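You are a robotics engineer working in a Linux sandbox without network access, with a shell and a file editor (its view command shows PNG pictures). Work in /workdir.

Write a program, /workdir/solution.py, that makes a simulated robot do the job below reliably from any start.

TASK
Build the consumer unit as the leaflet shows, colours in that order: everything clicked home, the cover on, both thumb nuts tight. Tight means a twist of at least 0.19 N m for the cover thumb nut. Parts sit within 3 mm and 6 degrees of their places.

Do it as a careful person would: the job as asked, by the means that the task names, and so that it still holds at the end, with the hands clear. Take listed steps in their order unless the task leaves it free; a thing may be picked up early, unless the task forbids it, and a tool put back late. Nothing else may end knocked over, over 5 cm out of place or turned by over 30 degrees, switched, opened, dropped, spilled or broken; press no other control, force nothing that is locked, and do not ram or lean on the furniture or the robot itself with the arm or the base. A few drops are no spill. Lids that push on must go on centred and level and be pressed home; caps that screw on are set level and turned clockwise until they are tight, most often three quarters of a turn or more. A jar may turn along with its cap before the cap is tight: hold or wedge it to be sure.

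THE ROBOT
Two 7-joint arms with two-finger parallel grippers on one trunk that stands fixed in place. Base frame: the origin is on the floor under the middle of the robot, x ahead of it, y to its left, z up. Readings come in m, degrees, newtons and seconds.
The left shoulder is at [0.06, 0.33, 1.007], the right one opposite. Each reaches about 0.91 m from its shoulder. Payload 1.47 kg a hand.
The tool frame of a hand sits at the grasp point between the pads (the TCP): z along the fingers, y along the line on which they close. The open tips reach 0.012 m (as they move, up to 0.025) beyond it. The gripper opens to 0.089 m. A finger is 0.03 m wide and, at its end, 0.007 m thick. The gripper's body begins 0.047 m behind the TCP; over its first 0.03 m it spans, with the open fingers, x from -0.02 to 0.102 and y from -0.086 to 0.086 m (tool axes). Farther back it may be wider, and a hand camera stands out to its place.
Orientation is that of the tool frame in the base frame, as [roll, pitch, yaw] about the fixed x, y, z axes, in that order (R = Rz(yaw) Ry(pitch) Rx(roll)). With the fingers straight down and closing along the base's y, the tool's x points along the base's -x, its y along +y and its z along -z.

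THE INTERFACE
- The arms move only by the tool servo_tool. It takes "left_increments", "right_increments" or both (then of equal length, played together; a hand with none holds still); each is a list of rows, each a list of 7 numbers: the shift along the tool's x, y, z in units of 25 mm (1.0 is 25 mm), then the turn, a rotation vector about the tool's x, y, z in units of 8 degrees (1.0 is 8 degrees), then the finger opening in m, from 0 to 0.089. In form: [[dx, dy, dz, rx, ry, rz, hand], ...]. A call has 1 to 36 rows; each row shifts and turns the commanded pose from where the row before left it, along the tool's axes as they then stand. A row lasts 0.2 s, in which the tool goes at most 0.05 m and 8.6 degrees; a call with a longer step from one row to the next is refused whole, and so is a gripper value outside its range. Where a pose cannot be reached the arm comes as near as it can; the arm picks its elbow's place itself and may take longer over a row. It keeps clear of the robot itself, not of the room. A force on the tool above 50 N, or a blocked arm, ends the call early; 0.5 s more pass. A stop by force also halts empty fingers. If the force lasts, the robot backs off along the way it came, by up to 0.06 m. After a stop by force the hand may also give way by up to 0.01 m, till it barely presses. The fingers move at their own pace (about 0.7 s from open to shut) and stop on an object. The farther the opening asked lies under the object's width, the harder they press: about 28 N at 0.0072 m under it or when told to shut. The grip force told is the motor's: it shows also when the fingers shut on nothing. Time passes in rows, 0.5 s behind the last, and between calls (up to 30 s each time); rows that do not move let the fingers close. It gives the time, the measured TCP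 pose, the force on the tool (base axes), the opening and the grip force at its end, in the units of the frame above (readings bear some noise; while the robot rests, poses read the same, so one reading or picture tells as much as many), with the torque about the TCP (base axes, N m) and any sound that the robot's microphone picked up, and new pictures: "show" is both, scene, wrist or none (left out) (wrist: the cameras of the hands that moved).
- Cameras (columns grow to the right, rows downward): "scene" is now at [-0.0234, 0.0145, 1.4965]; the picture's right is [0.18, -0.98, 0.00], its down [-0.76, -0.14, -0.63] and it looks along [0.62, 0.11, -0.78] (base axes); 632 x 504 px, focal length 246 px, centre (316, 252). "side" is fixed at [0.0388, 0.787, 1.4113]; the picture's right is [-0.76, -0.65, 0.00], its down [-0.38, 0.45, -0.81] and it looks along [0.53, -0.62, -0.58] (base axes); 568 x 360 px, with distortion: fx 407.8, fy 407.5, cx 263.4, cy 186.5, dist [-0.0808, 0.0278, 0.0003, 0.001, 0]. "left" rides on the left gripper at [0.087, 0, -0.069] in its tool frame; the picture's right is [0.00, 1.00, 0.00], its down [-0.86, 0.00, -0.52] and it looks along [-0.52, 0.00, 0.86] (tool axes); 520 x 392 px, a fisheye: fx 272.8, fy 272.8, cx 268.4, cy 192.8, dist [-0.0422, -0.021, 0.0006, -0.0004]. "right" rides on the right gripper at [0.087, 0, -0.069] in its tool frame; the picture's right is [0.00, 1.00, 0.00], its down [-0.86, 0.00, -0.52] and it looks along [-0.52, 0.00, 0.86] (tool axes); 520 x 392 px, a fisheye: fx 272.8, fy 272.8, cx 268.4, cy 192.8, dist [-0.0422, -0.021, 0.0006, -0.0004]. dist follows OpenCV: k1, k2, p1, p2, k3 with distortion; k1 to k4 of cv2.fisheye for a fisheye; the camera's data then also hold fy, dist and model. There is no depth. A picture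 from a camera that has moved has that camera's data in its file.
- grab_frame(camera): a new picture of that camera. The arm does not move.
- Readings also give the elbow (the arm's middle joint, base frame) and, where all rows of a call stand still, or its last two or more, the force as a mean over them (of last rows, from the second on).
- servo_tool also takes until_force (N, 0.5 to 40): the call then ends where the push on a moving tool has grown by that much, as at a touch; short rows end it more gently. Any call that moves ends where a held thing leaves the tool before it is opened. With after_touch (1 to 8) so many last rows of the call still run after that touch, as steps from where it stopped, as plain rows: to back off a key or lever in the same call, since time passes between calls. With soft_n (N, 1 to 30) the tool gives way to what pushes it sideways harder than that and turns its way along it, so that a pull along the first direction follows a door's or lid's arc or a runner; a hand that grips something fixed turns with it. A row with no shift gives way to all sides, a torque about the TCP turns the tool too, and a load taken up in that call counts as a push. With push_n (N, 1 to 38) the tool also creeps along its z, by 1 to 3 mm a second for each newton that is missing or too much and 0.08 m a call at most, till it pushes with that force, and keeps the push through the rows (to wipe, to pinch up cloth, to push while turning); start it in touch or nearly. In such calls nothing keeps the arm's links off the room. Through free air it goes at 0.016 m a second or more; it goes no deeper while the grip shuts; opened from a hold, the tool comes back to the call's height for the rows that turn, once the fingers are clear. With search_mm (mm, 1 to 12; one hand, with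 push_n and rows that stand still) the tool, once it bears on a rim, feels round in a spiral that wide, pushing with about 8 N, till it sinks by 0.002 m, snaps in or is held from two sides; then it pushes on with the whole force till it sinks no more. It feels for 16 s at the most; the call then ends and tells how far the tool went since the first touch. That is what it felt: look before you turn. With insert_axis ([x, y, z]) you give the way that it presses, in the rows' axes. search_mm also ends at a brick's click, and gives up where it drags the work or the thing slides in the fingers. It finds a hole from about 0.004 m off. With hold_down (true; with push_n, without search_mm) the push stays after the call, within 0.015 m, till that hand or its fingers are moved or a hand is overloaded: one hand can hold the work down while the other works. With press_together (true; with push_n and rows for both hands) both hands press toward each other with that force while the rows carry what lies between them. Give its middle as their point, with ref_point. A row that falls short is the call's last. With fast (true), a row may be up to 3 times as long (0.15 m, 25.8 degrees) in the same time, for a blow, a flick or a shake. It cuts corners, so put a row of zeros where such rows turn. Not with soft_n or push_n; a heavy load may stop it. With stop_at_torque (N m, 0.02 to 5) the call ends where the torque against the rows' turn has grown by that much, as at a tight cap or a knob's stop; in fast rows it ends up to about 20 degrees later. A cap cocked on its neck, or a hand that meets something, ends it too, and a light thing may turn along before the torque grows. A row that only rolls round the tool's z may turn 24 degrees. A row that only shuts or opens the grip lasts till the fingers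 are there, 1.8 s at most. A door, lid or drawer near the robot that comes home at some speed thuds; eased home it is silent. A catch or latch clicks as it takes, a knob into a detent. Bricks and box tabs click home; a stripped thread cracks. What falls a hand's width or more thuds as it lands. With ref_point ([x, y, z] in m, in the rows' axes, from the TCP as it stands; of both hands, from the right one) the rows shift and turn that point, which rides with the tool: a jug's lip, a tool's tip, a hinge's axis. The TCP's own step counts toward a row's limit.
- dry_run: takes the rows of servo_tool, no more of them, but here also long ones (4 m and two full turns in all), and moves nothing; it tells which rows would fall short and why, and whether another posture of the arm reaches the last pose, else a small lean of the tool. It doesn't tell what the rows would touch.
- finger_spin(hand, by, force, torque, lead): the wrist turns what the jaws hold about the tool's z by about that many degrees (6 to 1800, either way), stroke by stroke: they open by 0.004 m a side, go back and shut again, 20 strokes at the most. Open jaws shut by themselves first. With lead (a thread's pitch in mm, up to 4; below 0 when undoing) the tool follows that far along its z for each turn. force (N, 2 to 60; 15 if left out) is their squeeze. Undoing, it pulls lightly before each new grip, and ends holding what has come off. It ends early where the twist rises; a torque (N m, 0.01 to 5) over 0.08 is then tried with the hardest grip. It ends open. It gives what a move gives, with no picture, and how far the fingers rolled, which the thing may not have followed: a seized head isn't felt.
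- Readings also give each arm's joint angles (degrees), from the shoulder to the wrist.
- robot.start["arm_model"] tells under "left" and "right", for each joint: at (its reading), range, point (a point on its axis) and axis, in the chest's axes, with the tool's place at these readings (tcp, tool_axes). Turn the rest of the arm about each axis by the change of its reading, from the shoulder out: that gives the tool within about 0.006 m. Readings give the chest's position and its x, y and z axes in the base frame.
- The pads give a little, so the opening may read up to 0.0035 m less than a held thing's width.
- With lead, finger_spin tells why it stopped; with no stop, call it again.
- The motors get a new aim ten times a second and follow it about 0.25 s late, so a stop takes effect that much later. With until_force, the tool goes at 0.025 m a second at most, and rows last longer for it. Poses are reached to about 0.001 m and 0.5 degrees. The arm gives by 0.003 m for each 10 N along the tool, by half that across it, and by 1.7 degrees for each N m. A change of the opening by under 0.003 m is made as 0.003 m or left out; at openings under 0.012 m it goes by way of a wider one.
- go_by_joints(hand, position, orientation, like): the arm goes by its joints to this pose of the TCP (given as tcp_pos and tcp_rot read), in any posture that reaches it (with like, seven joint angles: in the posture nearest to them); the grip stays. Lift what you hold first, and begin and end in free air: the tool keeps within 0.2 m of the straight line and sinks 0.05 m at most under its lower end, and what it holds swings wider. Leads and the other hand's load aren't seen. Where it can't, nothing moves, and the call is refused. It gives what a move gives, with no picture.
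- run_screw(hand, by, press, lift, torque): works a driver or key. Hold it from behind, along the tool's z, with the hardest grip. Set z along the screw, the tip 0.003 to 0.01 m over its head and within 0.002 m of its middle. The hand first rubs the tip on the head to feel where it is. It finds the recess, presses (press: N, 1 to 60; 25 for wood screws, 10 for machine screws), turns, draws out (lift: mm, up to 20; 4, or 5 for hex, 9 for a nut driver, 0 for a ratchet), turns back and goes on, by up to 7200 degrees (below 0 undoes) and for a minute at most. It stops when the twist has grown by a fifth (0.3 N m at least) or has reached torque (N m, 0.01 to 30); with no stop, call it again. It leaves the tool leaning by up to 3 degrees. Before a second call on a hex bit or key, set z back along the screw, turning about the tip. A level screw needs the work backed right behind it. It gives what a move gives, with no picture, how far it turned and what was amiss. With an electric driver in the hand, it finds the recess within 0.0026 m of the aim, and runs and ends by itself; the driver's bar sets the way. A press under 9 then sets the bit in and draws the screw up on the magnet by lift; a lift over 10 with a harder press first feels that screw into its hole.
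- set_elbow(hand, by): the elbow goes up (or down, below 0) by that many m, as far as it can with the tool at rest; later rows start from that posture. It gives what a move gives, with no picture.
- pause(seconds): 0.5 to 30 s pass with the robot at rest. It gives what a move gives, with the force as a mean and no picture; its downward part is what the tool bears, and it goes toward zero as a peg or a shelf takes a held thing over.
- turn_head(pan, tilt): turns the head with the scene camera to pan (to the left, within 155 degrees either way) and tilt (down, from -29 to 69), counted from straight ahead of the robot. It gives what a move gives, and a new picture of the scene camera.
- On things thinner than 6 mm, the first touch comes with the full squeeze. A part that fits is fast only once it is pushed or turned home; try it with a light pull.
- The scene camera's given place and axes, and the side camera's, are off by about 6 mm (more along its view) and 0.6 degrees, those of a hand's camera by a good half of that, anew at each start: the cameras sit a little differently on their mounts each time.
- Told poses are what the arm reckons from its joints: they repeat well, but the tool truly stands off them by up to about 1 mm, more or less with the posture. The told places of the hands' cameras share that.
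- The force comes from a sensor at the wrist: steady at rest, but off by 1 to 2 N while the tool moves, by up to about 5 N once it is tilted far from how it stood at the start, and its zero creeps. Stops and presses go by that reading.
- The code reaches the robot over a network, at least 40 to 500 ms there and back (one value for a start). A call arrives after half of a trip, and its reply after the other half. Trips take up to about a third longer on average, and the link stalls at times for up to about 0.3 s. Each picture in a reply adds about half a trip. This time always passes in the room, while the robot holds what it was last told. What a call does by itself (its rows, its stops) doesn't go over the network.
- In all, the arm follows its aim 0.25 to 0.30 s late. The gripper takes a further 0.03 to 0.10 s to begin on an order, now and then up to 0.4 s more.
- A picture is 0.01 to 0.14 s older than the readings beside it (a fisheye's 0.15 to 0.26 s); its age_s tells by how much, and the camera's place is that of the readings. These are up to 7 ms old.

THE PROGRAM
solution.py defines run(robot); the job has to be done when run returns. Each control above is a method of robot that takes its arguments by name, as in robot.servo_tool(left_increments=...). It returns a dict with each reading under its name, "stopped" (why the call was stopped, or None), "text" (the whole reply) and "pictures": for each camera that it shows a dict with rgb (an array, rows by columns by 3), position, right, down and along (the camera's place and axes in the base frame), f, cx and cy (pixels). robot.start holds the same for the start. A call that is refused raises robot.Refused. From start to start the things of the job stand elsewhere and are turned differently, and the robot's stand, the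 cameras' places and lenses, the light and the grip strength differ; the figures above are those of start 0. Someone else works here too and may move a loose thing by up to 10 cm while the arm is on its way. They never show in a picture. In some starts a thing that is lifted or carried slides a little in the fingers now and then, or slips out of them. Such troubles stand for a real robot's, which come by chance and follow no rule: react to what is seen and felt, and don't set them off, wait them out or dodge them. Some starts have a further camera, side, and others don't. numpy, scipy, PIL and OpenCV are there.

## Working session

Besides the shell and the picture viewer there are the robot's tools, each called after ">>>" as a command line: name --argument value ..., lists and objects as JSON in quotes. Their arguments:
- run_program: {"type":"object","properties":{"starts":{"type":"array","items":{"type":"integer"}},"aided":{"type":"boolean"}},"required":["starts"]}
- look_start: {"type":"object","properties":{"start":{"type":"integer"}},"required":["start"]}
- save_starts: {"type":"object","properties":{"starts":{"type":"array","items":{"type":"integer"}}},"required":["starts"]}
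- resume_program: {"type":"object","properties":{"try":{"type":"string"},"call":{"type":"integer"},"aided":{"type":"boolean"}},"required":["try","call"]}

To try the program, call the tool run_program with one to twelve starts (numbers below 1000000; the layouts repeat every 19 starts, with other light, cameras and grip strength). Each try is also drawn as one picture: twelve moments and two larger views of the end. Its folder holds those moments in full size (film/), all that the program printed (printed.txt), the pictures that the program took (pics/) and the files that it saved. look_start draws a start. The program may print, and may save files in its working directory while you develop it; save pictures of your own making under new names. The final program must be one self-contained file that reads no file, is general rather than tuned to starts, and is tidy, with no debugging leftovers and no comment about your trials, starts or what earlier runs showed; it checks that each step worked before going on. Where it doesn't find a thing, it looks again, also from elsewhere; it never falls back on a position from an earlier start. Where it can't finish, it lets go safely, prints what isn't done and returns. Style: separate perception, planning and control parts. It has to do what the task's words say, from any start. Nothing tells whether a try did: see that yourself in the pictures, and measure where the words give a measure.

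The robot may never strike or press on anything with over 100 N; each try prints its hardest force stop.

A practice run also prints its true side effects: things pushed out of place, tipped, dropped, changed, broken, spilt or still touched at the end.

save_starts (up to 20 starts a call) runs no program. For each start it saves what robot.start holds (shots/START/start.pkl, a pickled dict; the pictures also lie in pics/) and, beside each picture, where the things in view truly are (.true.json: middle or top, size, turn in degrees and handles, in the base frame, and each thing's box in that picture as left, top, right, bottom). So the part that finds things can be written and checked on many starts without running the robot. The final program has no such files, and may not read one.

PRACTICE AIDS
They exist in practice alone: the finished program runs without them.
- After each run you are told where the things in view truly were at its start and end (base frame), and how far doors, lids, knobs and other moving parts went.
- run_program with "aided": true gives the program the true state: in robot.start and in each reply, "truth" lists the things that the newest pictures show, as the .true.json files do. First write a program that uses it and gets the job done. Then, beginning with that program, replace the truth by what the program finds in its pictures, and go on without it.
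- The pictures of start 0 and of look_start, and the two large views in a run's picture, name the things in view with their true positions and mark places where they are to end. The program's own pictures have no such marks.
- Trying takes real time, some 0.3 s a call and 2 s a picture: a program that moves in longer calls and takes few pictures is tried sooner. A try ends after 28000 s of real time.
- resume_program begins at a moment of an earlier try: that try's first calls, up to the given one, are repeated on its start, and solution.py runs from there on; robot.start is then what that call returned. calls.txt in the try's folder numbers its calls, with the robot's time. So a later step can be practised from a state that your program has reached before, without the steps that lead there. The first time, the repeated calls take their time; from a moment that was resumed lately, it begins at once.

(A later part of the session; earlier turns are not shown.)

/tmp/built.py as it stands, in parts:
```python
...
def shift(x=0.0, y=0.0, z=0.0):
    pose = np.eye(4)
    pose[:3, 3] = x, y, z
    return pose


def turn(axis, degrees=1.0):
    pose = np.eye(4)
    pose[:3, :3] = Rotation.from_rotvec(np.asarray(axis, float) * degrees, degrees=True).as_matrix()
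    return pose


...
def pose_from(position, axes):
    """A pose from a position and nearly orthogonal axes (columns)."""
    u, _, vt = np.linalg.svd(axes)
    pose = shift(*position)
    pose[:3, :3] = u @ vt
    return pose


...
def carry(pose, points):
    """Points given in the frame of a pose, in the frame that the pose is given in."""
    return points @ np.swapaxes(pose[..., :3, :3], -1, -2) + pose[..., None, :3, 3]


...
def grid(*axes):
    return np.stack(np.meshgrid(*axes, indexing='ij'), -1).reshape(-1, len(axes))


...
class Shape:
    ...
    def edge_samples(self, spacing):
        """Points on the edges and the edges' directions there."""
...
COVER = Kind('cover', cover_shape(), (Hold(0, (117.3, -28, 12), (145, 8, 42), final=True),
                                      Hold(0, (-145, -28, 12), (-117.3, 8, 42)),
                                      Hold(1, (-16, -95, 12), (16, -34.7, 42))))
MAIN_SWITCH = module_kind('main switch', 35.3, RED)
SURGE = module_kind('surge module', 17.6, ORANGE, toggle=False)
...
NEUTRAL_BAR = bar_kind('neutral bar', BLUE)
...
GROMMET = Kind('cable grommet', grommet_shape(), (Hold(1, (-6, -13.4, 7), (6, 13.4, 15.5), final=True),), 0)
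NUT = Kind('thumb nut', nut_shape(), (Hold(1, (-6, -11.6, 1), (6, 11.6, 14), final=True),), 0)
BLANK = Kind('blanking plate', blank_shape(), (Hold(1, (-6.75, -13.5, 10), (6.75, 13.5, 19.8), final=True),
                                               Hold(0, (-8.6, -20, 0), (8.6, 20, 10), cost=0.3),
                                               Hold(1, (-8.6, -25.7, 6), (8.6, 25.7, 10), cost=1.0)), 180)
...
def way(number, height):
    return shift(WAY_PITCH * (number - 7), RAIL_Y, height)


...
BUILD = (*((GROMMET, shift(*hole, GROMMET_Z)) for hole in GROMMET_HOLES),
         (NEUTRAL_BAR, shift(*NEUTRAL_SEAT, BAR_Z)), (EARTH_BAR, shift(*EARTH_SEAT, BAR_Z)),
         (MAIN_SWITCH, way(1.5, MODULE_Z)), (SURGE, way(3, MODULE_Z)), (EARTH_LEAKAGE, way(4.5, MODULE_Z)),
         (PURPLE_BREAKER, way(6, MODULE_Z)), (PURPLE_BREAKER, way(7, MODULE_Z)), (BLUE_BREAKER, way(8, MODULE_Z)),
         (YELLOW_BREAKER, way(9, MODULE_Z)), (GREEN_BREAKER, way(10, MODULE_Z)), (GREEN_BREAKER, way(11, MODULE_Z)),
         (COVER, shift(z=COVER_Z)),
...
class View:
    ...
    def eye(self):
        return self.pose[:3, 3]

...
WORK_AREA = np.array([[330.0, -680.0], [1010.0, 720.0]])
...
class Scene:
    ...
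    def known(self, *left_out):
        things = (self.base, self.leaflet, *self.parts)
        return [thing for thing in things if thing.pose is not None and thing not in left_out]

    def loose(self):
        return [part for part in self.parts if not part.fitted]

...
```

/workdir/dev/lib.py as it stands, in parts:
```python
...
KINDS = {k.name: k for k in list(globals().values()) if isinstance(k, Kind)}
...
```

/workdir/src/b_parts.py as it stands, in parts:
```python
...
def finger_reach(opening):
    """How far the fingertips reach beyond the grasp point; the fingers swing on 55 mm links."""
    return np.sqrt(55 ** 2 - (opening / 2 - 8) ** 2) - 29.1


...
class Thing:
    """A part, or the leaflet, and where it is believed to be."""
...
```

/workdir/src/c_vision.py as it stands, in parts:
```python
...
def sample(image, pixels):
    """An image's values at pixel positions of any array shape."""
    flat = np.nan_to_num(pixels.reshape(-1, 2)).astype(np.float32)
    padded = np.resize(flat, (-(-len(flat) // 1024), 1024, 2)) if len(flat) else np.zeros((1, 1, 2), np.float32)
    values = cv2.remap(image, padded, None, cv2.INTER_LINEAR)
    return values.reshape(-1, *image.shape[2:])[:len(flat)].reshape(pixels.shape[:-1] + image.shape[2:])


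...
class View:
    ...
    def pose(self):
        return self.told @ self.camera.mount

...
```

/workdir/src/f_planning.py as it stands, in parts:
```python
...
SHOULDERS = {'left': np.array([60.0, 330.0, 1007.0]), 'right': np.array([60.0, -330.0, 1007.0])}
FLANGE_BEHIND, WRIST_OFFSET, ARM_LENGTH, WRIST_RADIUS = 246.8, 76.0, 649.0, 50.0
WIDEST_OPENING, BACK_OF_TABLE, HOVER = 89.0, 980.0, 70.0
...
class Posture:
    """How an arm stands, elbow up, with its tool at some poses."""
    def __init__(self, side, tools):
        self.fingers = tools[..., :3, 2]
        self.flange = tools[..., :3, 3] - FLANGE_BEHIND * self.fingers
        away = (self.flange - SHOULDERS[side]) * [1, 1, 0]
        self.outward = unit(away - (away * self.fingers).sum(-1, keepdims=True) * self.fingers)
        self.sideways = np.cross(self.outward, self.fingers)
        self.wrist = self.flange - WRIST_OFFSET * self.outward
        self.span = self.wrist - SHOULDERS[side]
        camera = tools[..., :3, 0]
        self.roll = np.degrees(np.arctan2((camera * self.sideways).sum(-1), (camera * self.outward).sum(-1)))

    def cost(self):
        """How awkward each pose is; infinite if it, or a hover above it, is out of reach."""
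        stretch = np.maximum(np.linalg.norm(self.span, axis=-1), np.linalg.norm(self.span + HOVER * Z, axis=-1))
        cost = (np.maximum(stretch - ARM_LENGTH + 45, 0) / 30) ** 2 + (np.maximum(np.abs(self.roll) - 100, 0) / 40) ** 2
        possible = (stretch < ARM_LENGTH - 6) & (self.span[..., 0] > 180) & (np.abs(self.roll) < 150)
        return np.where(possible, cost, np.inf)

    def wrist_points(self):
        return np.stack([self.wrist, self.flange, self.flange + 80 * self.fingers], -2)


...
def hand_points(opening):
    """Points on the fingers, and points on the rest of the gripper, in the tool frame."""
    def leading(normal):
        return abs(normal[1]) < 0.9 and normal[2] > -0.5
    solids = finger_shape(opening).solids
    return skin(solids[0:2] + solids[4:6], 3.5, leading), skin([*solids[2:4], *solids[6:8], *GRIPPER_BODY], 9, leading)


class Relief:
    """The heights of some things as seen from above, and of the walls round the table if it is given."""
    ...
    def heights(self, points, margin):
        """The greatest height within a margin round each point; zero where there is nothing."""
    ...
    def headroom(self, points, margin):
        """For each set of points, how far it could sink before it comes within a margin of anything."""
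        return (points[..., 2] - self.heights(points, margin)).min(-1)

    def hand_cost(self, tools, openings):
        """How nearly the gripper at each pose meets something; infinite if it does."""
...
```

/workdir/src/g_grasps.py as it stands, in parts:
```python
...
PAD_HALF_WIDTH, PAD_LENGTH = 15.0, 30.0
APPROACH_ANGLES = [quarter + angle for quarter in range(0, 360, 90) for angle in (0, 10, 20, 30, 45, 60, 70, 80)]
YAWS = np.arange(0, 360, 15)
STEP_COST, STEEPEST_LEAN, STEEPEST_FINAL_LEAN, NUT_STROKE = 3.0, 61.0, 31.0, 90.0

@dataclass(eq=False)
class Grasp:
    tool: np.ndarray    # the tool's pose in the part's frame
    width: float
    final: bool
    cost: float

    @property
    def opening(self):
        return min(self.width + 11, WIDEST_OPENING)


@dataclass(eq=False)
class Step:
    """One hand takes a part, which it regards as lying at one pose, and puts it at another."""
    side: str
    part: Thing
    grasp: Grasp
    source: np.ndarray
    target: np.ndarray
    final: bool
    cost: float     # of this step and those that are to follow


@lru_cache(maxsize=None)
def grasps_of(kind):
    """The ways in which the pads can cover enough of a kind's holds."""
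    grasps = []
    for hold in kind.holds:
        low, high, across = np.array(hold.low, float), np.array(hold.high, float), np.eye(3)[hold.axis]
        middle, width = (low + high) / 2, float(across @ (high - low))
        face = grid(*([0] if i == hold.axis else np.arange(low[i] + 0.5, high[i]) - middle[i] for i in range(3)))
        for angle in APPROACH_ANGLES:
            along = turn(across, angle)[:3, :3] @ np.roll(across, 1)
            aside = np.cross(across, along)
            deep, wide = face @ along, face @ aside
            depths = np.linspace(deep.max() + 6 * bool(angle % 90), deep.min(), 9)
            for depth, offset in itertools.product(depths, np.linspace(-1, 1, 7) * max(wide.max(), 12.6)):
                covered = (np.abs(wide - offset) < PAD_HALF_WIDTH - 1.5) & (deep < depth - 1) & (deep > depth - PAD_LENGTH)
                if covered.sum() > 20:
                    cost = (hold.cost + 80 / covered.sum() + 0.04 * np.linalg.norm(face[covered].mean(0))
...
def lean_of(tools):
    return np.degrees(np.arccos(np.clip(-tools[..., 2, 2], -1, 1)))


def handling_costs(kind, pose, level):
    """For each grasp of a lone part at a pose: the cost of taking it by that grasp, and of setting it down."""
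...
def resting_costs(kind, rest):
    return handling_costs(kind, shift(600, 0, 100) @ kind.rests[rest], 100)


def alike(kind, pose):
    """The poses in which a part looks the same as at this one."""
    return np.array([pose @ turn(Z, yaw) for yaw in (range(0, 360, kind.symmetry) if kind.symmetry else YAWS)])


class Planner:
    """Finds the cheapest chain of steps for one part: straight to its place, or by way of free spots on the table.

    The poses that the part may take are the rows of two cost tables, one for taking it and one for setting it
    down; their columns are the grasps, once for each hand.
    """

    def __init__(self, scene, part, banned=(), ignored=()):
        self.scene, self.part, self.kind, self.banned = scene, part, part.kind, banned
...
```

```bash
cd /workdir && python - <<'EOF'
s = open('src/g_grasps.py').read()
i = s.index('class Planner:')
s = s[:i] + '''def cheapest_chain(take, put, nodes, ends):
    """The cheapest steps from node 0 to one of the end nodes, as (row taken at, column, row put at), and their cost.

    take and put hold the costs of each grasp (column) at each pose (row); poses that look alike share a node.
    """
    remaining = np.full(nodes.max() + 1, np.inf, np.float32)
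    remaining[ends] = 0
    onward = (put + remaining[nodes, None]).min(0)
    for _ in range(4):
        np.minimum.at(remaining, nodes, (take + onward).min(1) + STEP_COST)
        onward = (put + remaining[nodes, None]).min(0)
    chain, node = [], 0
    while 0 < remaining[node] < np.inf:
        rows = np.flatnonzero(nodes == node)
        row, column = divmod((take[rows] + onward).argmin(), len(onward))
        target = (put[:, column] + remaining[nodes]).argmin()
        chain.append((rows[row], column, target))
        node = nodes[target]
    return chain, remaining[0]


class Planner:
    """Plans for one part: straight to its place, or by way of free spots where it is turned or changes hands.

    Its cost tables have a row for each pose of the part, and a column for each hand and grasp.
    """

    def __init__(self, scene, part, banned=(), ignored=()):
        self.scene, self.part, self.kind, self.banned = scene, part, part.kind, banned
        self.relief = Relief(scene.known(part, *ignored), scene.table)
        self.grasps = grasps_of(self.kind)
        self.tools, self.widths, self.finals, self.grasp_costs = (
            np.array([getattr(grasp, name) for grasp in self.grasps]) for name in ('tool', 'width', 'final', 'cost'))

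    def reaching(self, poses, usable):
        """The table of the costs of the arms' postures, for the usable grasps."""
        table = np.full((len(poses), len(SHOULDERS), len(usable)), np.inf, np.float32)
        tools = poses[:, None] @ self.tools[usable]
        for index, side in enumerate(SHOULDERS):
            posture = Posture(side, tools)
            wrist = posture.wrist_points()
            room = np.minimum(self.relief.headroom(wrist, WRIST_RADIUS), wrist[..., 2].min(-1) - self.scene.level - 10)
            table[:, index, usable] = np.where(room > WRIST_RADIUS, posture.cost(), np.inf)
        return table.reshape(len(poses), -1)

    def crowding(self, pose, row):
        """The cost of what stands near the gripper, for each column that is still possible in a row."""
        cost, possible = np.zeros(len(self.grasps), np.float32), np.isfinite(row).reshape(2, -1).any(0)
        tools = pose @ self.tools
        for width in np.unique(self.widths[possible]):
            some = np.flatnonzero(possible & (self.widths == width))
            cost[some] = self.relief.hand_cost(tools[some], (width, self.grasps[some[0]].opening))
        for tool in self.banned:
            cost[np.linalg.norm((tools - tool)[:, :3] * [40, 40, 40, 1], axis=(1, 2)) < 12] = np.inf
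        return np.tile(cost, 2)

    def table(self, poses, costs):
        table = self.reaching(poses, np.isfinite(costs)) + np.tile(costs, 2).astype(np.float32)
        return table + np.array([self.crowding(pose, row) for pose, row in zip(poses, table)])

    def goal_table(self, goals):
        lean = lean_of(goals[0] @ self.tools)
        final = self.finals & (lean < STEEPEST_FINAL_LEAN)
        table = self.table(goals, np.where(final, resting_costs(self.kind, 0)[0] + lean / 15, np.inf))
        swing = round(NUT_STROKE / 2 / YAWS[1]) if self.kind is NUT else 0
        return np.max([np.roll(table, step, 0) for step in range(-swing, swing + 1)], 0)

    def free_spots(self, rest):
        """Poses in one rest on free parts of the table, with a cost for how cramped each is."""
        scene, step = self.scene, 5
        xs, ys = np.arange(WORK_AREA[0, 0], 800, step), np.arange(*WORK_AREA[:, 1], step)
        spots = grid(xs, ys)
        on_table = np.zeros((len(xs), len(ys)), np.uint8)
        cv2.fillConvexPoly(on_table, ((scene.table - WORK_AREA[0]) / step)[:, ::-1].astype(np.int32), 1)
        free = on_table * (self.relief.heights(spots, 4.5) == 0).reshape(on_table.shape)
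        room = cv2.distanceTransform(np.pad(free, ((1, 0), (1, 1))), cv2.DIST_L2, 5)[1:, 1:-1] * step
        blocks = (spots // 90) @ [1, 100]
        roomiest = [np.where(blocks == block, room.ravel(), 0).argmax() for block in np.unique(blocks)]
        places = np.array([shift(*spots[index], scene.level) for index in roomiest])
        poses = (places[:, None] @ alike(GROMMET, np.eye(4)) @ self.kind.rests[rest]).reshape(-1, 4, 4)
        outline = carry(poses, self.kind.shape.edge_samples(10)[0])[..., :2]
        gaps = sample(room, ((outline - WORK_AREA[0]) / step)[..., ::-1]).min(1)
        return poses[gaps > 18], 25 / gaps[gaps > 18, None]

    def next_step(self, goal=None):
        """The first step towards a goal pose, or just out of the way; None if there is no way."""
        poses = alike(self.kind, self.part.pose)
        take = self.table(poses, handling_costs(self.kind, self.part.pose, self.scene.level)[0] + self.grasp_costs)
        put, nodes, chain, cost = take + np.inf, np.zeros(len(poses), int), [], np.inf
        if goal is not None:
            goals = alike(self.kind, goal)
            poses, put = np.vstack([poses, goals]), np.vstack([put, self.goal_table(goals)])
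            take, nodes = np.vstack([take, take + np.inf]), np.append(nodes, nodes + 1)
            chain, cost = cheapest_chain(take, put, nodes, [1])
        if cost > 2 * STEP_COST + 1 and np.isfinite(take).any():
            exact = set(range(len(poses)))
            for rest in {0, self.part.rest}:
                (spots, cramp), (taking, putting) = self.free_spots(rest), resting_costs(self.kind, rest)
                reaching = self.reaching(spots, np.isfinite(putting))
                take = np.vstack([take, reaching + np.tile(taking + self.grasp_costs, 2)], dtype=np.float32)
                put = np.vstack([put, reaching + np.tile(putting, 2) + cramp], dtype=np.float32)
                looks = spots.reshape(-1, 16) if self.kind.symmetry else spots[:, :2, 3].round()
                nodes = np.append(nodes, nodes.max() + 1 + np.unique(looks, axis=0, return_inverse=True)[1])
                poses = np.vstack([poses, spots])
            ends = [1] if goal is not None else nodes[np.linalg.norm((poses - self.part.pose)[:, :2, 3], axis=1) > 150]
            while True:
                chain, cost = cheapest_chain(take, put, nodes, ends)
                doubtful = {row for step in chain for row in step[::2]} - exact
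                if not doubtful:
                    break
                for row in doubtful:
                    crowding = self.crowding(poses[row], put[row])
                    take[row], put[row] = take[row] + crowding, put[row] + crowding
                exact |= doubtful
        if not chain:
            return None
        (source, column, target), final = chain[0], goal is not None and len(chain) == 1
        side, grasp = divmod(column, len(self.grasps))
        return Step(list(SHOULDERS)[side], self.part, self.grasps[grasp], poses[source], poses[target], final, cost)
'''
open('src/g_grasps.py','w').write(s)
EOF
cat > dev/plan_all.py <<'EOF'
exec(open('dev/lib.py').read())
def desc(st):
    g=st.grasp; a=st.source@g.tool; b=st.target@g.tool
    return f"{st.side[0].upper()} w{g.width:.0f} lean{lean_of(a):.0f}/{lean_of(b):.0f} roll{Posture(st.side,a).roll:.0f}/{Posture(st.side,b).roll:.0f}" + ('' if st.final else f' ->{st.target[:2,3].round()}')
for s in map(int,sys.argv[2:]):
    sc=scene(s,False); t0=time.time(); n=0; worst=[]
    for kind,place in BUILD:
        goal=sc.base.pose@place; t=time.time()
        c=[p for p in sc.loose() if p.kind is kind and p.pose is not None]
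        if not c: print('  missing',kind.name); continue
        line=[]; r=None; first=None
        for k in range(5):
            steps=[x for x in (Planner(sc,p).next_step(goal) for p in c) if x]
            if not steps: line.append('NO PLAN'); c[0].pose=goal; c[0].fitted=True; first=99; break
            st=min(steps,key=lambda x:x.cost); n+=1
            if r is None: r=(st.part.rest, st.part.pose[:2,3].round()); first=st.cost
            line.append(desc(st)); st.part.pose=st.target; c=[st.part]
            if st.final: st.part.fitted=True; break
        if first>float(sys.argv[1]): print(f'  {kind.name[:9]:9} {r} c{first:.1f} t{time.time()-t:.1f}', ' | '.join(line))
    print('layout',s,'steps',n,'time',round(time.time()-t0),flush=True)
EOF
export OMP_NUM_THREADS=1 OPENBLAS_NUM_THREADS=1; time python dev/plan_all.py 0 0; python -c "
exec(open('dev/lib.py').read())
print({k:len(grasps_of(v)) for k,v in KINDS.items() if v.holds}, [len(x) for x in hand_points(50)])"
```

```text
  cable gro (0, array([503., 157.])) c4.4 t3.6 L w27 lean0/0 roll21/16
  cable gro (0, array([ 510., -212.])) c5.4 t1.0 L w27 lean0/0 roll-99/23
  neutral b None c99.0 t2.0 NO PLAN
  earth bar None c99.0 t1.9 NO PLAN
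  main swit (2, array([ 885., -254.])) c15.7 t6.1 R w50 lean30/30 roll59/10 ->[553. 296.] | L w45 lean60/30 roll-71/-72
  surge mod (1, array([ 737., -288.])) c14.5 t8.7 R w82 lean0/0 roll-75/99 ->[ 715. -464.] | R w45 lean45/45 roll-97/97 ->[515. 180.] | L w45 lean0/0 roll3/-78
  earth lea (2, array([ 605., -235.])) c9.9 t5.4 R w82 lean30/60 roll-94/-74 ->[515.  90.] | L w45 lean0/0 roll28/104
  purple br (0, array([598., -39.])) c3.8 t5.1 L w45 lean0/0 roll-68/-73
  purple br (0, array([ 654., -140.])) c7.4 t3.8 R w45 lean0/0 roll71/-43 ->[515.  90.] | L w45 lean0/0 roll28/108
  blue brea (0, array([ 769., -137.])) c7.7 t3.8 R w45 lean30/30 roll78/67
  yellow br (0, array([ 705., -194.])) c7.1 t3.8 R w45 lean20/20 roll79/64
  green bre (0, array([ 535., -147.])) c4.1 t1.8 L w45 lean0/0 roll-43/-67
  green bre (0, array([ 585., -103.])) c4.6 t0.6 L w45 lean0/0 roll-55/-66
  cover     (0, array([676., 469.])) c7.1 t1.4 L w28 lean20/20 roll75/33
  thumb nut (0, array([458., 388.])) c3.6 t2.0 L w23 lean0/0 roll-8/-52
  thumb nut (0, array([687., -52.])) c8.3 t1.0 R w23 lean30/30 roll48/5
  blanking  (0, array([ 492., -362.])) c7.1 t4.5 R w27 lean10/10 roll68/63
  blanking  (0, array([ 649., -352.])) c6.5 t0.5 R w27 lean10/10 roll-66/65
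layout 0 steps 21 time 57
{'cover': 10168, 'main switch': 16806, 'surge module': 16400, 'earth leakage module': 16806, 'purple breaker': 16400, 'blue breaker': 16400, 'yellow breaker': 16400, 'green breaker': 16400, 'neutral bar': 9496, 'earth bar': 9496, 'cable grommet': 2896, 'thumb nut': 3072, 'blanking plate': 8688} [450, 1152]
real	0m58.025s
user	0m41.231s
sys	0m8.064s
```

```bash
cd /workdir && export OMP_NUM_THREADS=1 OPENBLAS_NUM_THREADS=1; cat > /tmp/a.py <<'EOF'
exec(open('dev/lib.py').read())
k=NEUTRAL_BAR; G=grasps_of(k)
t1,p1=resting_costs(k,1); t0,p0=resting_costs(k,0)
print(np.isfinite(t1).sum(),np.isfinite(p0).sum(),(np.isfinite(t1)&np.isfinite(p0)).sum())
for i in np.argsort(t1+p0+[g.cost for g in G])[:10]:
    g=G[i]; print(g.width, lean_of(k.rests[1]@g.tool), lean_of(g.tool), g.cost, t1[i], p0[i], (g.tool@shift(z=finger_reach(g.width)))[:3,3])
for k in (MAIN_SWITCH,SURGE,BLANK,NUT,COVER,GROMMET,NEUTRAL_BAR):
    print(k.name,[np.isfinite(resting_costs(k,r)[1]).sum() for r in range(len(k.rests))])
sc=scene(0,False); p=sc.parts[2]; P=Planner(sc,p); goal=sc.base.pose@BUILD[2][1]
print(np.isfinite(P.goal_table(alike(k,goal))).sum())
print(np.isfinite(P.table(alike(k,p.pose), handling_costs(k,p.pose,740)[0])).sum())
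EOF
python /tmp/a.py
```

```text
542 898 0
14.0 90.00000000000001 180.0 1.2925223313253926 inf inf [-21.5   0.   13.5]
14.0 90.00000000000001 180.0 1.2925223313253926 inf inf [-21.5   0.   13.5]
14.0 90.00000000000001 180.0 0.9225295060182586 inf inf [-14.33   0.    13.5 ]
14.0 90.00000000000001 180.0 0.9225295060182586 inf inf [-14.33   0.    13.5 ]
14.0 90.00000000000001 180.0 0.6212351659220113 inf inf [-7.17  0.   13.5 ]
14.0 90.00000000000001 180.0 0.6212351659220113 inf inf [-7.17  0.   13.5 ]
14.0 90.00000000000001 180.0 0.29641025641025637 inf inf [ 0.   0.  13.5]
14.0 90.00000000000001 180.0 0.29641025641025637 inf inf [ 0.   0.  13.5]
14.0 90.00000000000001 180.0 0.6212351659220113 inf inf [ 7.17  0.   13.5 ]
14.0 90.00000000000001 180.0 0.6212351659220113 inf inf [ 7.17  0.   13.5 ]
main switch [np.int64(2039), np.int64(1145), np.int64(1145)]
surge module [np.int64(2343), np.int64(912), np.int64(951)]
blanking plate [np.int64(991)]
thumb nut [np.int64(474)]
cover [np.int64(951)]
cable grommet [np.int64(614)]
neutral bar [np.int64(898), np.int64(850)]
162
314
```

```bash
cd /workdir && python - <<'EOF'
s = open('src/g_grasps.py').read()
i, j = s.index('@dataclass(eq=False)\nclass Grasp:'), s.index('def alike(')
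s = s[:i] + '''@dataclass(eq=False)
class Grasp:
    """One grasp or, with arrays for its fields, many."""
    tool: np.ndarray    # the tool's pose in the part's frame
    width: float
    final: bool
    cost: float

    def __getitem__(self, index):
        return Grasp(self.tool[index], self.width[index], self.final[index], self.cost[index])


@dataclass(eq=False)
class Step:
    """One hand takes a part, which it regards as lying at one pose, and puts it at another."""
    side: str
    part: Thing
    grasp: Grasp
    source: np.ndarray
    target: np.ndarray
    final: bool
    cost: float     # of this step and those that are to follow


def opening_for(width):
    return min(width + 11, WIDEST_OPENING)


def lean_of(tools):
    return np.degrees(np.arccos(np.clip(-tools[..., 2, 2], -1, 1)))


def covering_grasps(kind):
    """The ways in which the pads can cover enough of a kind's holds, the best first."""
    batches = []
    for hold, angle in itertools.product(kind.holds, APPROACH_ANGLES):
        low, high, across = np.array(hold.low, float), np.array(hold.high, float), np.eye(3)[hold.axis]
        middle, width = (low + high) / 2, float(across @ (high - low))
        along = turn(across, angle)[:3, :3] @ np.roll(across, 1)
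        aside = np.cross(across, along)
        face = grid(*([0] if i == hold.axis else np.arange(low[i] + 0.5, high[i]) - middle[i] for i in range(3)))
        deep, wide = face @ along, face @ aside
        spots = grid(np.linspace(deep.max(), deep.min(), 13), np.linspace(-1, 1, 13) * max(wide.max(), 13))
        depth, offset = spots.T[..., None]
        covered = (np.abs(wide - offset) < PAD_HALF_WIDTH - 1.5) & (deep < depth - 1) & (deep > depth - PAD_LENGTH)
        area = np.maximum(covered.sum(1), 1)
        cost = hold.cost + 80 / area + 0.04 * np.linalg.norm(covered @ face, axis=1) / area + 0.01 * np.abs(spots[:, 1])
        for sign in (1, -1):
            tools = np.tile(pose_from([0, 0, 0], np.c_[sign * aside, sign * across, along]), (len(spots), 1, 1))
            tools[:, :3, 3] = middle + offset * aside + (depth - finger_reach(width)) * along
            batches.append([field[area > 20] for field in (tools, np.full(len(spots), width),
                                                           np.full(len(spots), hold.final), cost)])
    grasps = Grasp(*map(np.concatenate, zip(*batches)))
    return grasps[np.argsort(grasps.cost)]


def handling_costs(kind, grasps, pose, level):
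    """For each grasp of a lone part at a pose: the cost of taking it by that grasp, and of setting it down."""
    tools, own = pose @ grasps.tool, Relief([Thing(kind, pose)])
    tips = tools[:, 2, 3] + tools[:, 2, 2] * finger_reach(grasps.width) - PAD_HALF_WIDTH * np.abs(tools[:, 2, 0])
    gap = tips - (grasps.width / 2 + 12) * np.abs(tools[:, 2, 1]) - level
    clear = (lean_of(tools) < STEEPEST_LEAN) & (np.abs(tools[:, 2, 1]) < 0.35) & (gap > -3.5)
    for width in np.unique(grasps.width[clear]):
        for points, margin, above in ((hand_points(width + 4)[0], 1.0, 0.8), (hand_points(opening_for(width))[1], 2.5, 3)):
            some = np.flatnonzero(clear & (grasps.width == width))
            clear[some] = own.headroom(carry(tools[some], points), margin) > above
    cost = np.where(clear, 0.5 * (lean_of(tools) / 30) ** 2, np.inf)
    return np.where(gap > 1.2, cost, np.inf), cost + 0.25 * np.maximum(1.2 - gap, 0)


@lru_cache(maxsize=None)
def grasps_of(kind):
    """A kind's grasps, and their handling costs in each rest. Of grasps that are much alike only the best is kept."""
    grasps = covering_grasps(kind)
    costs = np.array([handling_costs(kind, grasps, shift(600, 0, 100) @ rest, 100) for rest in kind.rests])
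    suits = np.isfinite(costs).reshape(-1, len(grasps.cost)).T
    patches = grasps.tool[:, :3, 3] // np.where(grasps.final, 4, 10)[:, None]
    traits = np.c_[suits, patches, grasps.width, grasps.tool[:, :3, :3].reshape(-1, 9).round(2) + 0.0]
    kept = np.unique(traits, axis=0, return_index=True)[1]
    kept = kept[suits[kept, ::2].any(1)]
    return grasps[kept], costs[..., kept]


''' + s[j:]
s = s.replace('''        self.grasps = grasps_of(self.kind)
        self.tools, self.widths, self.finals, self.grasp_costs = (
            np.array([getattr(grasp, name) for grasp in self.grasps]) for name in ('tool', 'width', 'final', 'cost'))
''', '''        self.grasps, self.resting = grasps_of(self.kind)
''')
s = s.replace('self.tools', 'self.grasps.tool').replace('self.widths', 'self.grasps.width').replace('self.finals', 'self.grasps.final').replace('self.grasp_costs', 'self.grasps.cost')
s = s.replace('''        cost, possible = np.zeros(len(self.grasps), np.float32), np.isfinite(row).reshape(2, -1).any(0)
        tools = pose @ self.grasps.tool
''', '''        tools, possible = pose @ self.grasps.tool, np.isfinite(row).reshape(2, -1).any(0)
        cost = np.zeros(len(tools), np.float32)
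''')
s = s.replace("(width, self.grasps[some[0]].opening)", "(width, opening_for(width))")
s = s.replace("resting_costs(self.kind, 0)[0]", "self.resting[0, 0]").replace("resting_costs(self.kind, rest)", "self.resting[rest]")
s = s.replace('''        take = self.table(poses, handling_costs(self.kind, self.part.pose, self.scene.level)[0] + self.grasps.cost)
''', '''        taking = handling_costs(self.kind, self.grasps, self.part.pose, self.scene.level)[0]
        take = self.table(poses, taking + self.grasps.cost)
''')
s = s.replace("divmod(column, len(self.grasps))", "divmod(column, len(self.grasps.cost))")
s = s.replace('''                reaching = self.reaching(spots, np.isfinite(putting))
''', '''                reaching = self.reaching(spots, np.isfinite(putting))
                cramp += np.linalg.norm(spots[:, None, :2, 3] - poses[None, (0, len(exact) - 1), :2, 3], axis=2).sum(1, keepdims=True) / 500
''')
open('src/g_grasps.py','w').write(s)
s = open('src/f_planning.py').read()
s = s.replace('''        possible = (stretch < ARM_LENGTH - 6) & (self.span[..., 0] > 180) & (np.abs(self.roll) < 150)
''', '''        possible = ((stretch < ARM_LENGTH - 6) & (self.span[..., 0] > 180) & (np.abs(self.roll) < 150)
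                    & (self.from_other_hand > 240))
''')
s = s.replace('''        camera = tools[..., :3, 0]
''', '''        parked = PARKING[side][:2, 3] * [1, -1]
        self.from_other_hand = np.minimum(*(np.linalg.norm(p[..., :2] - parked, axis=-1) for p in (self.flange, tools[..., :3, 3])))
        camera = tools[..., :3, 0]
''')
s = s.replace('''FLANGE_BEHIND, WRIST''', '''PARKING = {side: shift(360, 400 * np.sign(shoulder[1]), 1050) @ turn(X, 180) for side, shoulder in SHOULDERS.items()}
FLANGE_BEHIND, WRIST''', 1)
open('src/f_planning.py','w').write(s)
EOF
export OMP_NUM_THREADS=1 OPENBLAS_NUM_THREADS=1; python -c "
exec(open('dev/lib.py').read())
for k,v in KINDS.items():
    if v.holds and 'breaker' not in k:
        t=time.time(); g,c=grasps_of(v); print(k,len(g.cost),np.isfinite(c).sum(2).tolist(),round(time.time()-t,1))
k=NEUTRAL_BAR; G,c=grasps_of(k); tot=c[1,0]+c[0,1]+G.cost
for i in np.argsort(tot)[:8]:
    g=G[i]; print(g.width, lean_of(k.rests[1]@g.tool).round(), lean_of(g.tool).round(), g.cost, c[1,0,i], c[0,1,i], (g.tool@shift(z=finger_reach(g.width)))[:3,3])
"; time python dev/plan_all.py 0 0
```

```text
cover 722 [[722, 722]] 0.5
main switch 3307 [[2045, 2077], [853, 903], [841, 895]] 0.9
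surge module 2534 [[1782, 1794], [460, 532], [478, 550]] 0.8
earth leakage module 3307 [[2045, 2077], [853, 903], [841, 895]] 1.0
neutral bar 1206 [[822, 826], [384, 390]] 0.3
earth bar 1206 [[822, 826], [384, 390]] 0.3
cable grommet 304 [[304, 304]] 0.1
thumb nut 316 [[316, 316]] 0.1
blanking plate 452 [[452, 452]] 0.2
80.0 60.0 30.0 3.108198938228045 1.9999999999999973 1.3675347864750549 [0.   8.99 5.23]
80.0 60.0 30.0 3.108198938228045 1.9999999999999973 1.3675347864750549 [0.   8.99 5.23]
80.0 45.0 45.0 4.62627176491594 1.1249999999999991 2.280182775734981 [0.   6.31 7.19]
80.0 45.0 45.0 4.62627176491594 1.125 2.280182775734981 [-0.    6.31  7.19]
14.0 90.0 60.0 2.944307063143544 inf 1.9999999999999991 [ 5.37  0.   19.56]
14.0 90.0 60.0 2.944307063143544 inf 1.9999999999999991 [ 5.37  0.   19.56]
14.0 90.0 45.0 1.8097909070016165 inf 1.125 [ 7.  0. 14.]
14.0 90.0 30.0 3.5112657291468046 inf 0.5000000000000002 [11.77  0.   12.81]
  cable gro (0, array([503., 157.])) c4.8 t0.9 L w27 lean0/0 roll21/16
  cable gro (0, array([ 510., -212.])) c5.6 t0.4 R w27 lean10/10 roll17/-40Traceback (most recent call last):
  File "/workdir/dev/plan_all.py", line 13, in <module>
    steps=[x for x in (Planner(sc,p).next_step(goal) for p in c) if x]
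                      ^^^^^^^^^^^^^^^^^^^^^^^^^^^^^^^^^^^^^^^^^^
  File "/workdir/dev/plan_all.py", line 13, in <genexpr>
    steps=[x for x in (Planner(sc,p).next_step(goal) for p in c) if x]
                       ~~~~~~~~~~~~~~~~~~~~~~~^^^^^^
  File "/tmp/built.py", line 1274, in next_step
    cramp += np.linalg.norm(spots[:, None, :2, 3] - poses[None, (0, len(exact) - 1), :2, 3], axis=2).sum(1, keepdims=True) / 500
                            ~~~~~~~~~~~~~~~~~~~~~~^~~~~~~~~~~~~~~~~~~~~~~~~~~~~~~~~~~~~~~~~
ValueError: operands could not be broadcast together with shapes (528,1,2) (2,1,2) 

real	0m2.403s
user	0m2.114s
sys	0m0.287s
```

```bash
cd /workdir && python - <<'EOF'
s = open('src/g_grasps.py').read()
s = s.replace('''                cramp += np.linalg.norm(spots[:, None, :2, 3] - poses[None, (0, len(exact) - 1), :2, 3], axis=2).sum(1, keepdims=True) / 500
''', '''                detour = sum(np.linalg.norm((spots - poses[end])[:, :2, 3], axis=1) for end in (0, len(exact) - 1))
''').replace("np.tile(putting, 2) + cramp]", "np.tile(putting, 2) + (cramp + detour / 500)[:, None]]").replace("25 / gaps[gaps > 18, None]", "25 / gaps[gaps > 18]")
open('src/g_grasps.py','w').write(s)
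EOF
export OMP_NUM_THREADS=1 OPENBLAS_NUM_THREADS=1; (python dev/plan_all.py 12 0 1 2 3 4 5 6 7 8 9 > /tmp/p1.txt 2>&1 & python dev/plan_all.py 12 10 11 12 13 14 15 16 17 18 > /tmp/p2.txt 2>&1; wait); cat /tmp/p1.txt /tmp/p2.txt | cut -c1-220
```

```text
  neutral b (1, array([560.,  66.])) c19.8 t2.1 R w23 lean0/0 roll-29/47 ->[526.  90.] | R w80 lean60/30 roll106/-57 ->[515.  90.] | L w14 lean0/0 roll-62/100
  earth bar (1, array([529., 234.])) c18.8 t1.9 L w80 lean60/30 roll-86/-99 ->[515. 180.] | L w14 lean20/20 roll-24/100
  main swit (2, array([ 885., -254.])) c17.0 t3.4 R w50 lean30/30 roll58/-59 ->[515.  52.] | L w45 lean60/30 roll-91/-72
  surge mod (1, array([ 737., -288.])) c17.1 t3.5 R w82 lean0/0 roll105/-43 ->[549.  90.] | R w82 lean45/45 roll-65/101 ->[515.  90.] | L w45 lean0/0 roll12/-78
layout 0 steps 26 time 28
  neutral b (1, array([522., -16.])) c16.8 t1.1 L w80 lean60/30 roll-99/48 ->[540.   0.] | L w80 lean10/10 roll38/19
  earth bar None c99.0 t0.0 NO PLAN
  surge mod (2, array([ 817., -286.])) c17.2 t2.3 R w82 lean30/30 roll-66/110 ->[539. -44.] | R w45 lean60/30 roll-98/-112
layout 1 steps 20 time 12
  neutral b (1, array([516.,  75.])) c18.2 t1.0 L w80 lean45/45 roll87/52 ->[515.  90.] | L w80 lean10/10 roll31/19
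  earth bar (1, array([505., -45.])) c21.5 t1.6 R w80 lean45/45 roll74/105 ->[515.   0.] | L w80 lean20/20 roll26/30
  surge mod (1, array([ 679., -359.])) c18.3 t4.1 R w50 lean0/0 roll-79/60 ->[ 634. -377.] | R w82 lean45/45 roll-48/105 ->[515.   0.] | L w45 lean0/0 roll20/-69
  earth lea (2, array([ 846., -381.])) c15.5 t4.4 R w50 lean20/20 roll-21/-38 ->[ 624. -327.] | R w45 lean60/30 roll-90/69
layout 2 steps 25 time 19
  neutral b (1, array([494., 233.])) c16.5 t1.1 L w80 lean60/30 roll75/-104 ->[515. 230.] | L w80 lean10/10 roll62/14
  earth bar (1, array([784., 272.])) c26.1 t2.4 L w23 lean10/10 roll-13/-38 ->[523. 238.] | L w80 lean60/30 roll88/-104 ->[515. 230.] | L w80 lean20/20 roll69/26
  earth lea (2, array([ 438., -327.])) c12.3 t2.1 R w82 lean30/60 roll30/54 ->[515. 230.] | L w45 lean0/0 roll-92/-72
layout 3 steps 24 time 17
  cable gro None c99.0 t0.2 NO PLAN
  neutral b (1, array([516., -11.])) c22.3 t3.0 L w80 lean0/0 roll-123/26 ->[501. -63.] | L w80 lean60/30 roll61/-108 ->[450. 180.] | L w14 lean0/0 roll-39/-68
  earth bar (1, array([451.,  87.])) c16.7 t1.2 R w80 lean60/30 roll-45/-107 ->[460. 100.] | R w14 lean0/0 roll-32/66
  main swit (2, array([ 700., -215.])) c14.3 t3.5 R w82 lean0/0 roll-31/-123 ->[450. 137.] | R w45 lean60/30 roll-93/67
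layout 4 steps 23 time 15
  cable gro (0, array([797.,  34.])) c12.5 t1.0 L w27 lean30/30 roll-132/-97 ->[465. 185.] | L w27 lean0/0 roll64/29
  neutral b (1, array([446., 256.])) c14.1 t1.2 L w80 lean60/30 roll81/16 ->[470. 265.] | L w14 lean0/0 roll-81/-76
  earth bar (1, array([540.,  98.])) c16.3 t1.2 L w80 lean60/30 roll72/8 ->[470. 265.] | L w14 lean0/0 roll99/-67
  surge mod (1, array([ 719., -385.])) c17.8 t3.8 R w82 lean10/10 roll3/104 ->[ 715. -484.] | R w82 lean45/45 roll87/-57 ->[485. 175.] | L w45 lean0/0 roll34/-72
layout 5 steps 25 time 14
  neutral b (1, array([515.,  60.])) c17.0 t0.8 L w80 lean45/45 roll-100/-98 ->[525.  85.] | L w14 lean0/0 roll-32/100
  earth bar (1, array([466., 165.])) c20.3 t1.2 L w80 lean45/45 roll-17/-98 ->[515. 100.] | L w14 lean20/20 roll-29/99
  surge mod (1, array([ 761., -310.])) c13.1 t1.9 R w82 lean30/60 roll-79/97 ->[540.  90.] | L w45 lean0/0 roll11/-78
  earth lea (2, array([850., -94.])) c19.3 t3.5 R w50 lean30/30 roll50/-61 ->[515. 138.] | L w45 lean60/30 roll118/-67
layout 6 steps 23 time 17
  neutral b (1, array([494.,  84.])) c25.8 t3.6 R w23 lean10/10 roll67/-82 ->[471.  95.] | R w80 lean60/30 roll40/90 ->[465.  85.] | R w80 lean20/20 roll-69/143
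  earth bar (1, array([484., -25.])) c19.2 t2.7 L w80 lean60/30 roll-46/-109 ->[465.   0.] | R w14 lean20/20 roll78/75
  surge mod (2, array([ 863., -327.])) c16.8 t4.0 R w50 lean20/20 roll27/-70 ->[ 703. -516.] | R w45 lean60/30 roll68/-110
layout 7 steps 24 time 22
  neutral b (1, array([671., 223.])) c19.5 t3.3 L w23 lean0/0 roll17/50 ->[503. 287.] | L w80 lean60/30 roll-79/-22 ->[495. 295.] | L w14 lean0/0 roll65/-68
  earth bar (1, array([535., 144.])) c15.6 t1.6 L w80 lean60/30 roll63/18 ->[475. 175.] | R w14 lean0/0 roll40/66
  main swit (2, array([ 589., -515.])) c13.7 t5.5 R w45 lean0/0 roll-54/115 ->[ 495. -604.] | R w45 lean60/30 roll89/67
  surge mod (2, array([ 769., -384.])) c15.5 t4.8 R w82 lean10/10 roll11/91 ->[ 523. -599.] | R w45 lean60/30 roll-105/-110
layout 8 steps 26 time 24
  neutral b (1, array([630., 240.])) c18.4 t1.6 L w80 lean45/45 roll-100/-69 ->[540. 255.] | L w80 lean10/10 roll-87/19
  earth bar (1, array([490.,  68.])) c22.9 t1.5 L w80 lean45/45 roll-145/-98 ->[515.  90.] | L w80 lean20/20 roll69/30
  surge mod (1, array([ 644., -467.])) c17.4 t3.4 R w82 lean0/0 roll-28/94 ->[ 546. -533.] | R w82 lean45/45 roll79/-66 ->[515.  90.] | L w45 lean0/0 roll27/-69
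  earth lea (2, array([ 638., -363.])) c13.9 t3.9 R w45 lean0/0 roll-9/118 ->[ 635. -527.] | R w45 lean60/30 roll-87/-111
layout 9 steps 24 time 20
  neutral b (1, array([505.,  90.])) c19.3 t2.9 L w23 lean0/0 roll28/-44 ->[476.  93.] | R w80 lean60/30 roll-65/104 ->[465.  90.] | L w14 lean0/0 roll-75/-68
  earth bar None c99.0 t0.4 NO PLAN
  surge mod (2, array([ 874., -298.])) c18.2 t4.1 R w50 lean20/20 roll-13/-68 ->[ 753. -536.] | R w45 lean60/30 roll66/-110
layout 10 steps 21 time 21
  neutral b None c99.0 t0.1 NO PLAN
  earth bar (1, array([514., -86.])) c23.1 t2.7 R w23 lean0/0 roll-94/62 ->[526. -90.] | L w80 lean60/30 roll-106/57 ->[515. -90.] | R w80 lean20/20 roll-35/-27
  main swit (2, array([ 848., -304.])) c16.5 t3.4 R w50 lean20/20 roll35/-110 ->[ 552. -140.] | R w45 lean60/30 roll-26/-111
  surge mod (1, array([ 470., -450.])) c13.0 t2.0 R w82 lean45/45 roll-135/98 ->[515. -90.] | L w45 lean0/0 roll12/-65
  earth lea (2, array([ 615., -434.])) c12.1 t2.5 R w82 lean30/60 roll-85/103 ->[515. -90.] | L w45 lean0/0 roll28/116
  cover     (0, array([769., 386.])) c12.4 t0.4 L w28 lean0/0 roll-14/-101 ->[625. 425.] | L w28 lean30/30 roll94/48
layout 11 steps 24 time 17
  neutral b (1, array([637., 213.])) c18.5 t2.3 L w80 lean45/45 roll-86/-90 ->[540. 270.] | L w80 lean10/10 roll73/19
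  earth bar (1, array([479.,   9.])) c21.5 t1.6 R w80 lean45/45 roll131/86 ->[515. -85.] | L w80 lean20/20 roll-3/30
  main swit (2, array([ 761., -149.])) c16.1 t3.2 R w50 lean0/0 roll-4/-107 ->[552. -75.] | R w45 lean60/30 roll-44/-115
layout 12 steps 23 time 17
  neutral b (1, array([472., 353.])) c15.7 t1.7 L w80 lean45/45 roll68/-96 ->[485. 365.] | L w14 lean0/0 roll-35/-80
  earth bar (1, array([498., 223.])) c16.0 t1.2 L w80 lean45/45 roll40/-90 ->[465. 190.] | L w14 lean0/0 roll-26/-71
  main swit (2, array([721., -73.])) c14.5 t4.1 R w82 lean10/10 roll-22/41 ->[465. 152.] | L w45 lean60/30 roll-98/-71
  surge mod (1, array([ 535., -302.])) c12.0 t2.4 R w82 lean30/60 roll-85/96 ->[465. 190.] | L w45 lean0/0 roll-27/103
layout 13 steps 25 time 20
  neutral b None c99.0 t0.6 NO PLAN
  earth bar None c99.0 t0.7 NO PLAN
  main swit (2, array([763., -80.])) c15.0 t2.5 R w82 lean20/20 roll11/98 ->[527.  88.] | L w45 lean60/30 roll-57/-72
  surge mod (1, array([ 822., -318.])) c19.5 t2.3 R w50 lean10/10 roll-2/38 ->[ 732. -389.] | R w82 lean45/45 roll103/102 ->[500. 115.] | L w45 lean0/0 roll-19/102
layout 14 steps 21 time 15
  neutral b (1, array([533., 173.])) c16.5 t0.8 L w80 lean60/30 roll-88/-96 ->[515. 150.] | L w80 lean10/10 roll71/14
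  earth bar (1, array([559.,  32.])) c18.8 t1.4 L w80 lean60/30 roll-99/41 ->[515.  90.] | L w80 lean20/20 roll35/26
  surge mod (2, array([ 701., -403.])) c12.8 t1.6 R w82 lean30/60 roll65/-75 ->[515.  90.] | L w45 lean0/0 roll29/107
  blanking  (0, array([ 903., -215.])) c13.9 t0.7 R w27 lean45/45 roll-21/81 ->[ 630. -180.] | R w27 lean0/0 roll61/64
layout 15 steps 23 time 16
  neutral b (1, array([452., 193.])) c14.3 t1.2 L w80 lean60/30 roll-73/35 ->[445. 180.] | L w14 lean0/0 roll-69/-80
  earth bar (1, array([487.,  35.])) c14.4 t1.6 R w80 lean60/30 roll-93/67 ->[465.  40.] | L w14 lean0/0 roll66/-71
  main swit (2, array([811., -12.])) c18.5 t4.2 R w50 lean20/20 roll11/-44 ->[ 490. -188.] | R w45 lean60/30 roll-87/58
  surge mod (2, array([ 666., -349.])) c14.0 t2.7 R w82 lean30/60 roll-48/97 ->[450. 175.] | L w45 lean0/0 roll-23/-77
  earth lea (2, array([ 877., -204.])) c16.7 t4.0 R w50 lean20/20 roll-5/-35 ->[475.   3.] | L w45 lean60/30 roll-78/-67
layout 16 steps 23 time 18
  missing neutral bar
  earth bar (1, array([455., -14.])) c21.7 t1.4 R w80 lean45/45 roll141/82 ->[515.   0.] | L w80 lean20/20 roll-11/30
  main swit (2, array([ 776., -192.])) c16.4 t3.3 R w50 lean10/10 roll-19/63 ->[554.   0.] | R w45 lean60/30 roll107/65
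  earth lea (2, array([ 672., -440.])) c13.8 t3.4 R w82 lean0/0 roll-6/97 ->[ 525. -557.] | R w45 lean60/30 roll79/69
layout 17 steps 22 time 16
  neutral b (1, array([472.,  75.])) c16.1 t1.0 L w80 lean60/30 roll-128/42 ->[515. 300.] | L w14 lean0/0 roll-41/-85
  earth bar (1, array([578., 155.])) c23.2 t1.4 L w23 lean0/0 roll-43/-59 ->[525. 306.] | L w80 lean60/30 roll-107/51 ->[515. 300.] | L w14 lean0/0 roll-59/-78
  surge mod (1, array([ 509., -300.])) c12.1 t1.4 R w82 lean45/45 roll6/99 ->[485.  85.] | L w45 lean0/0 roll15/-82
layout 18 steps 26 time 14
```

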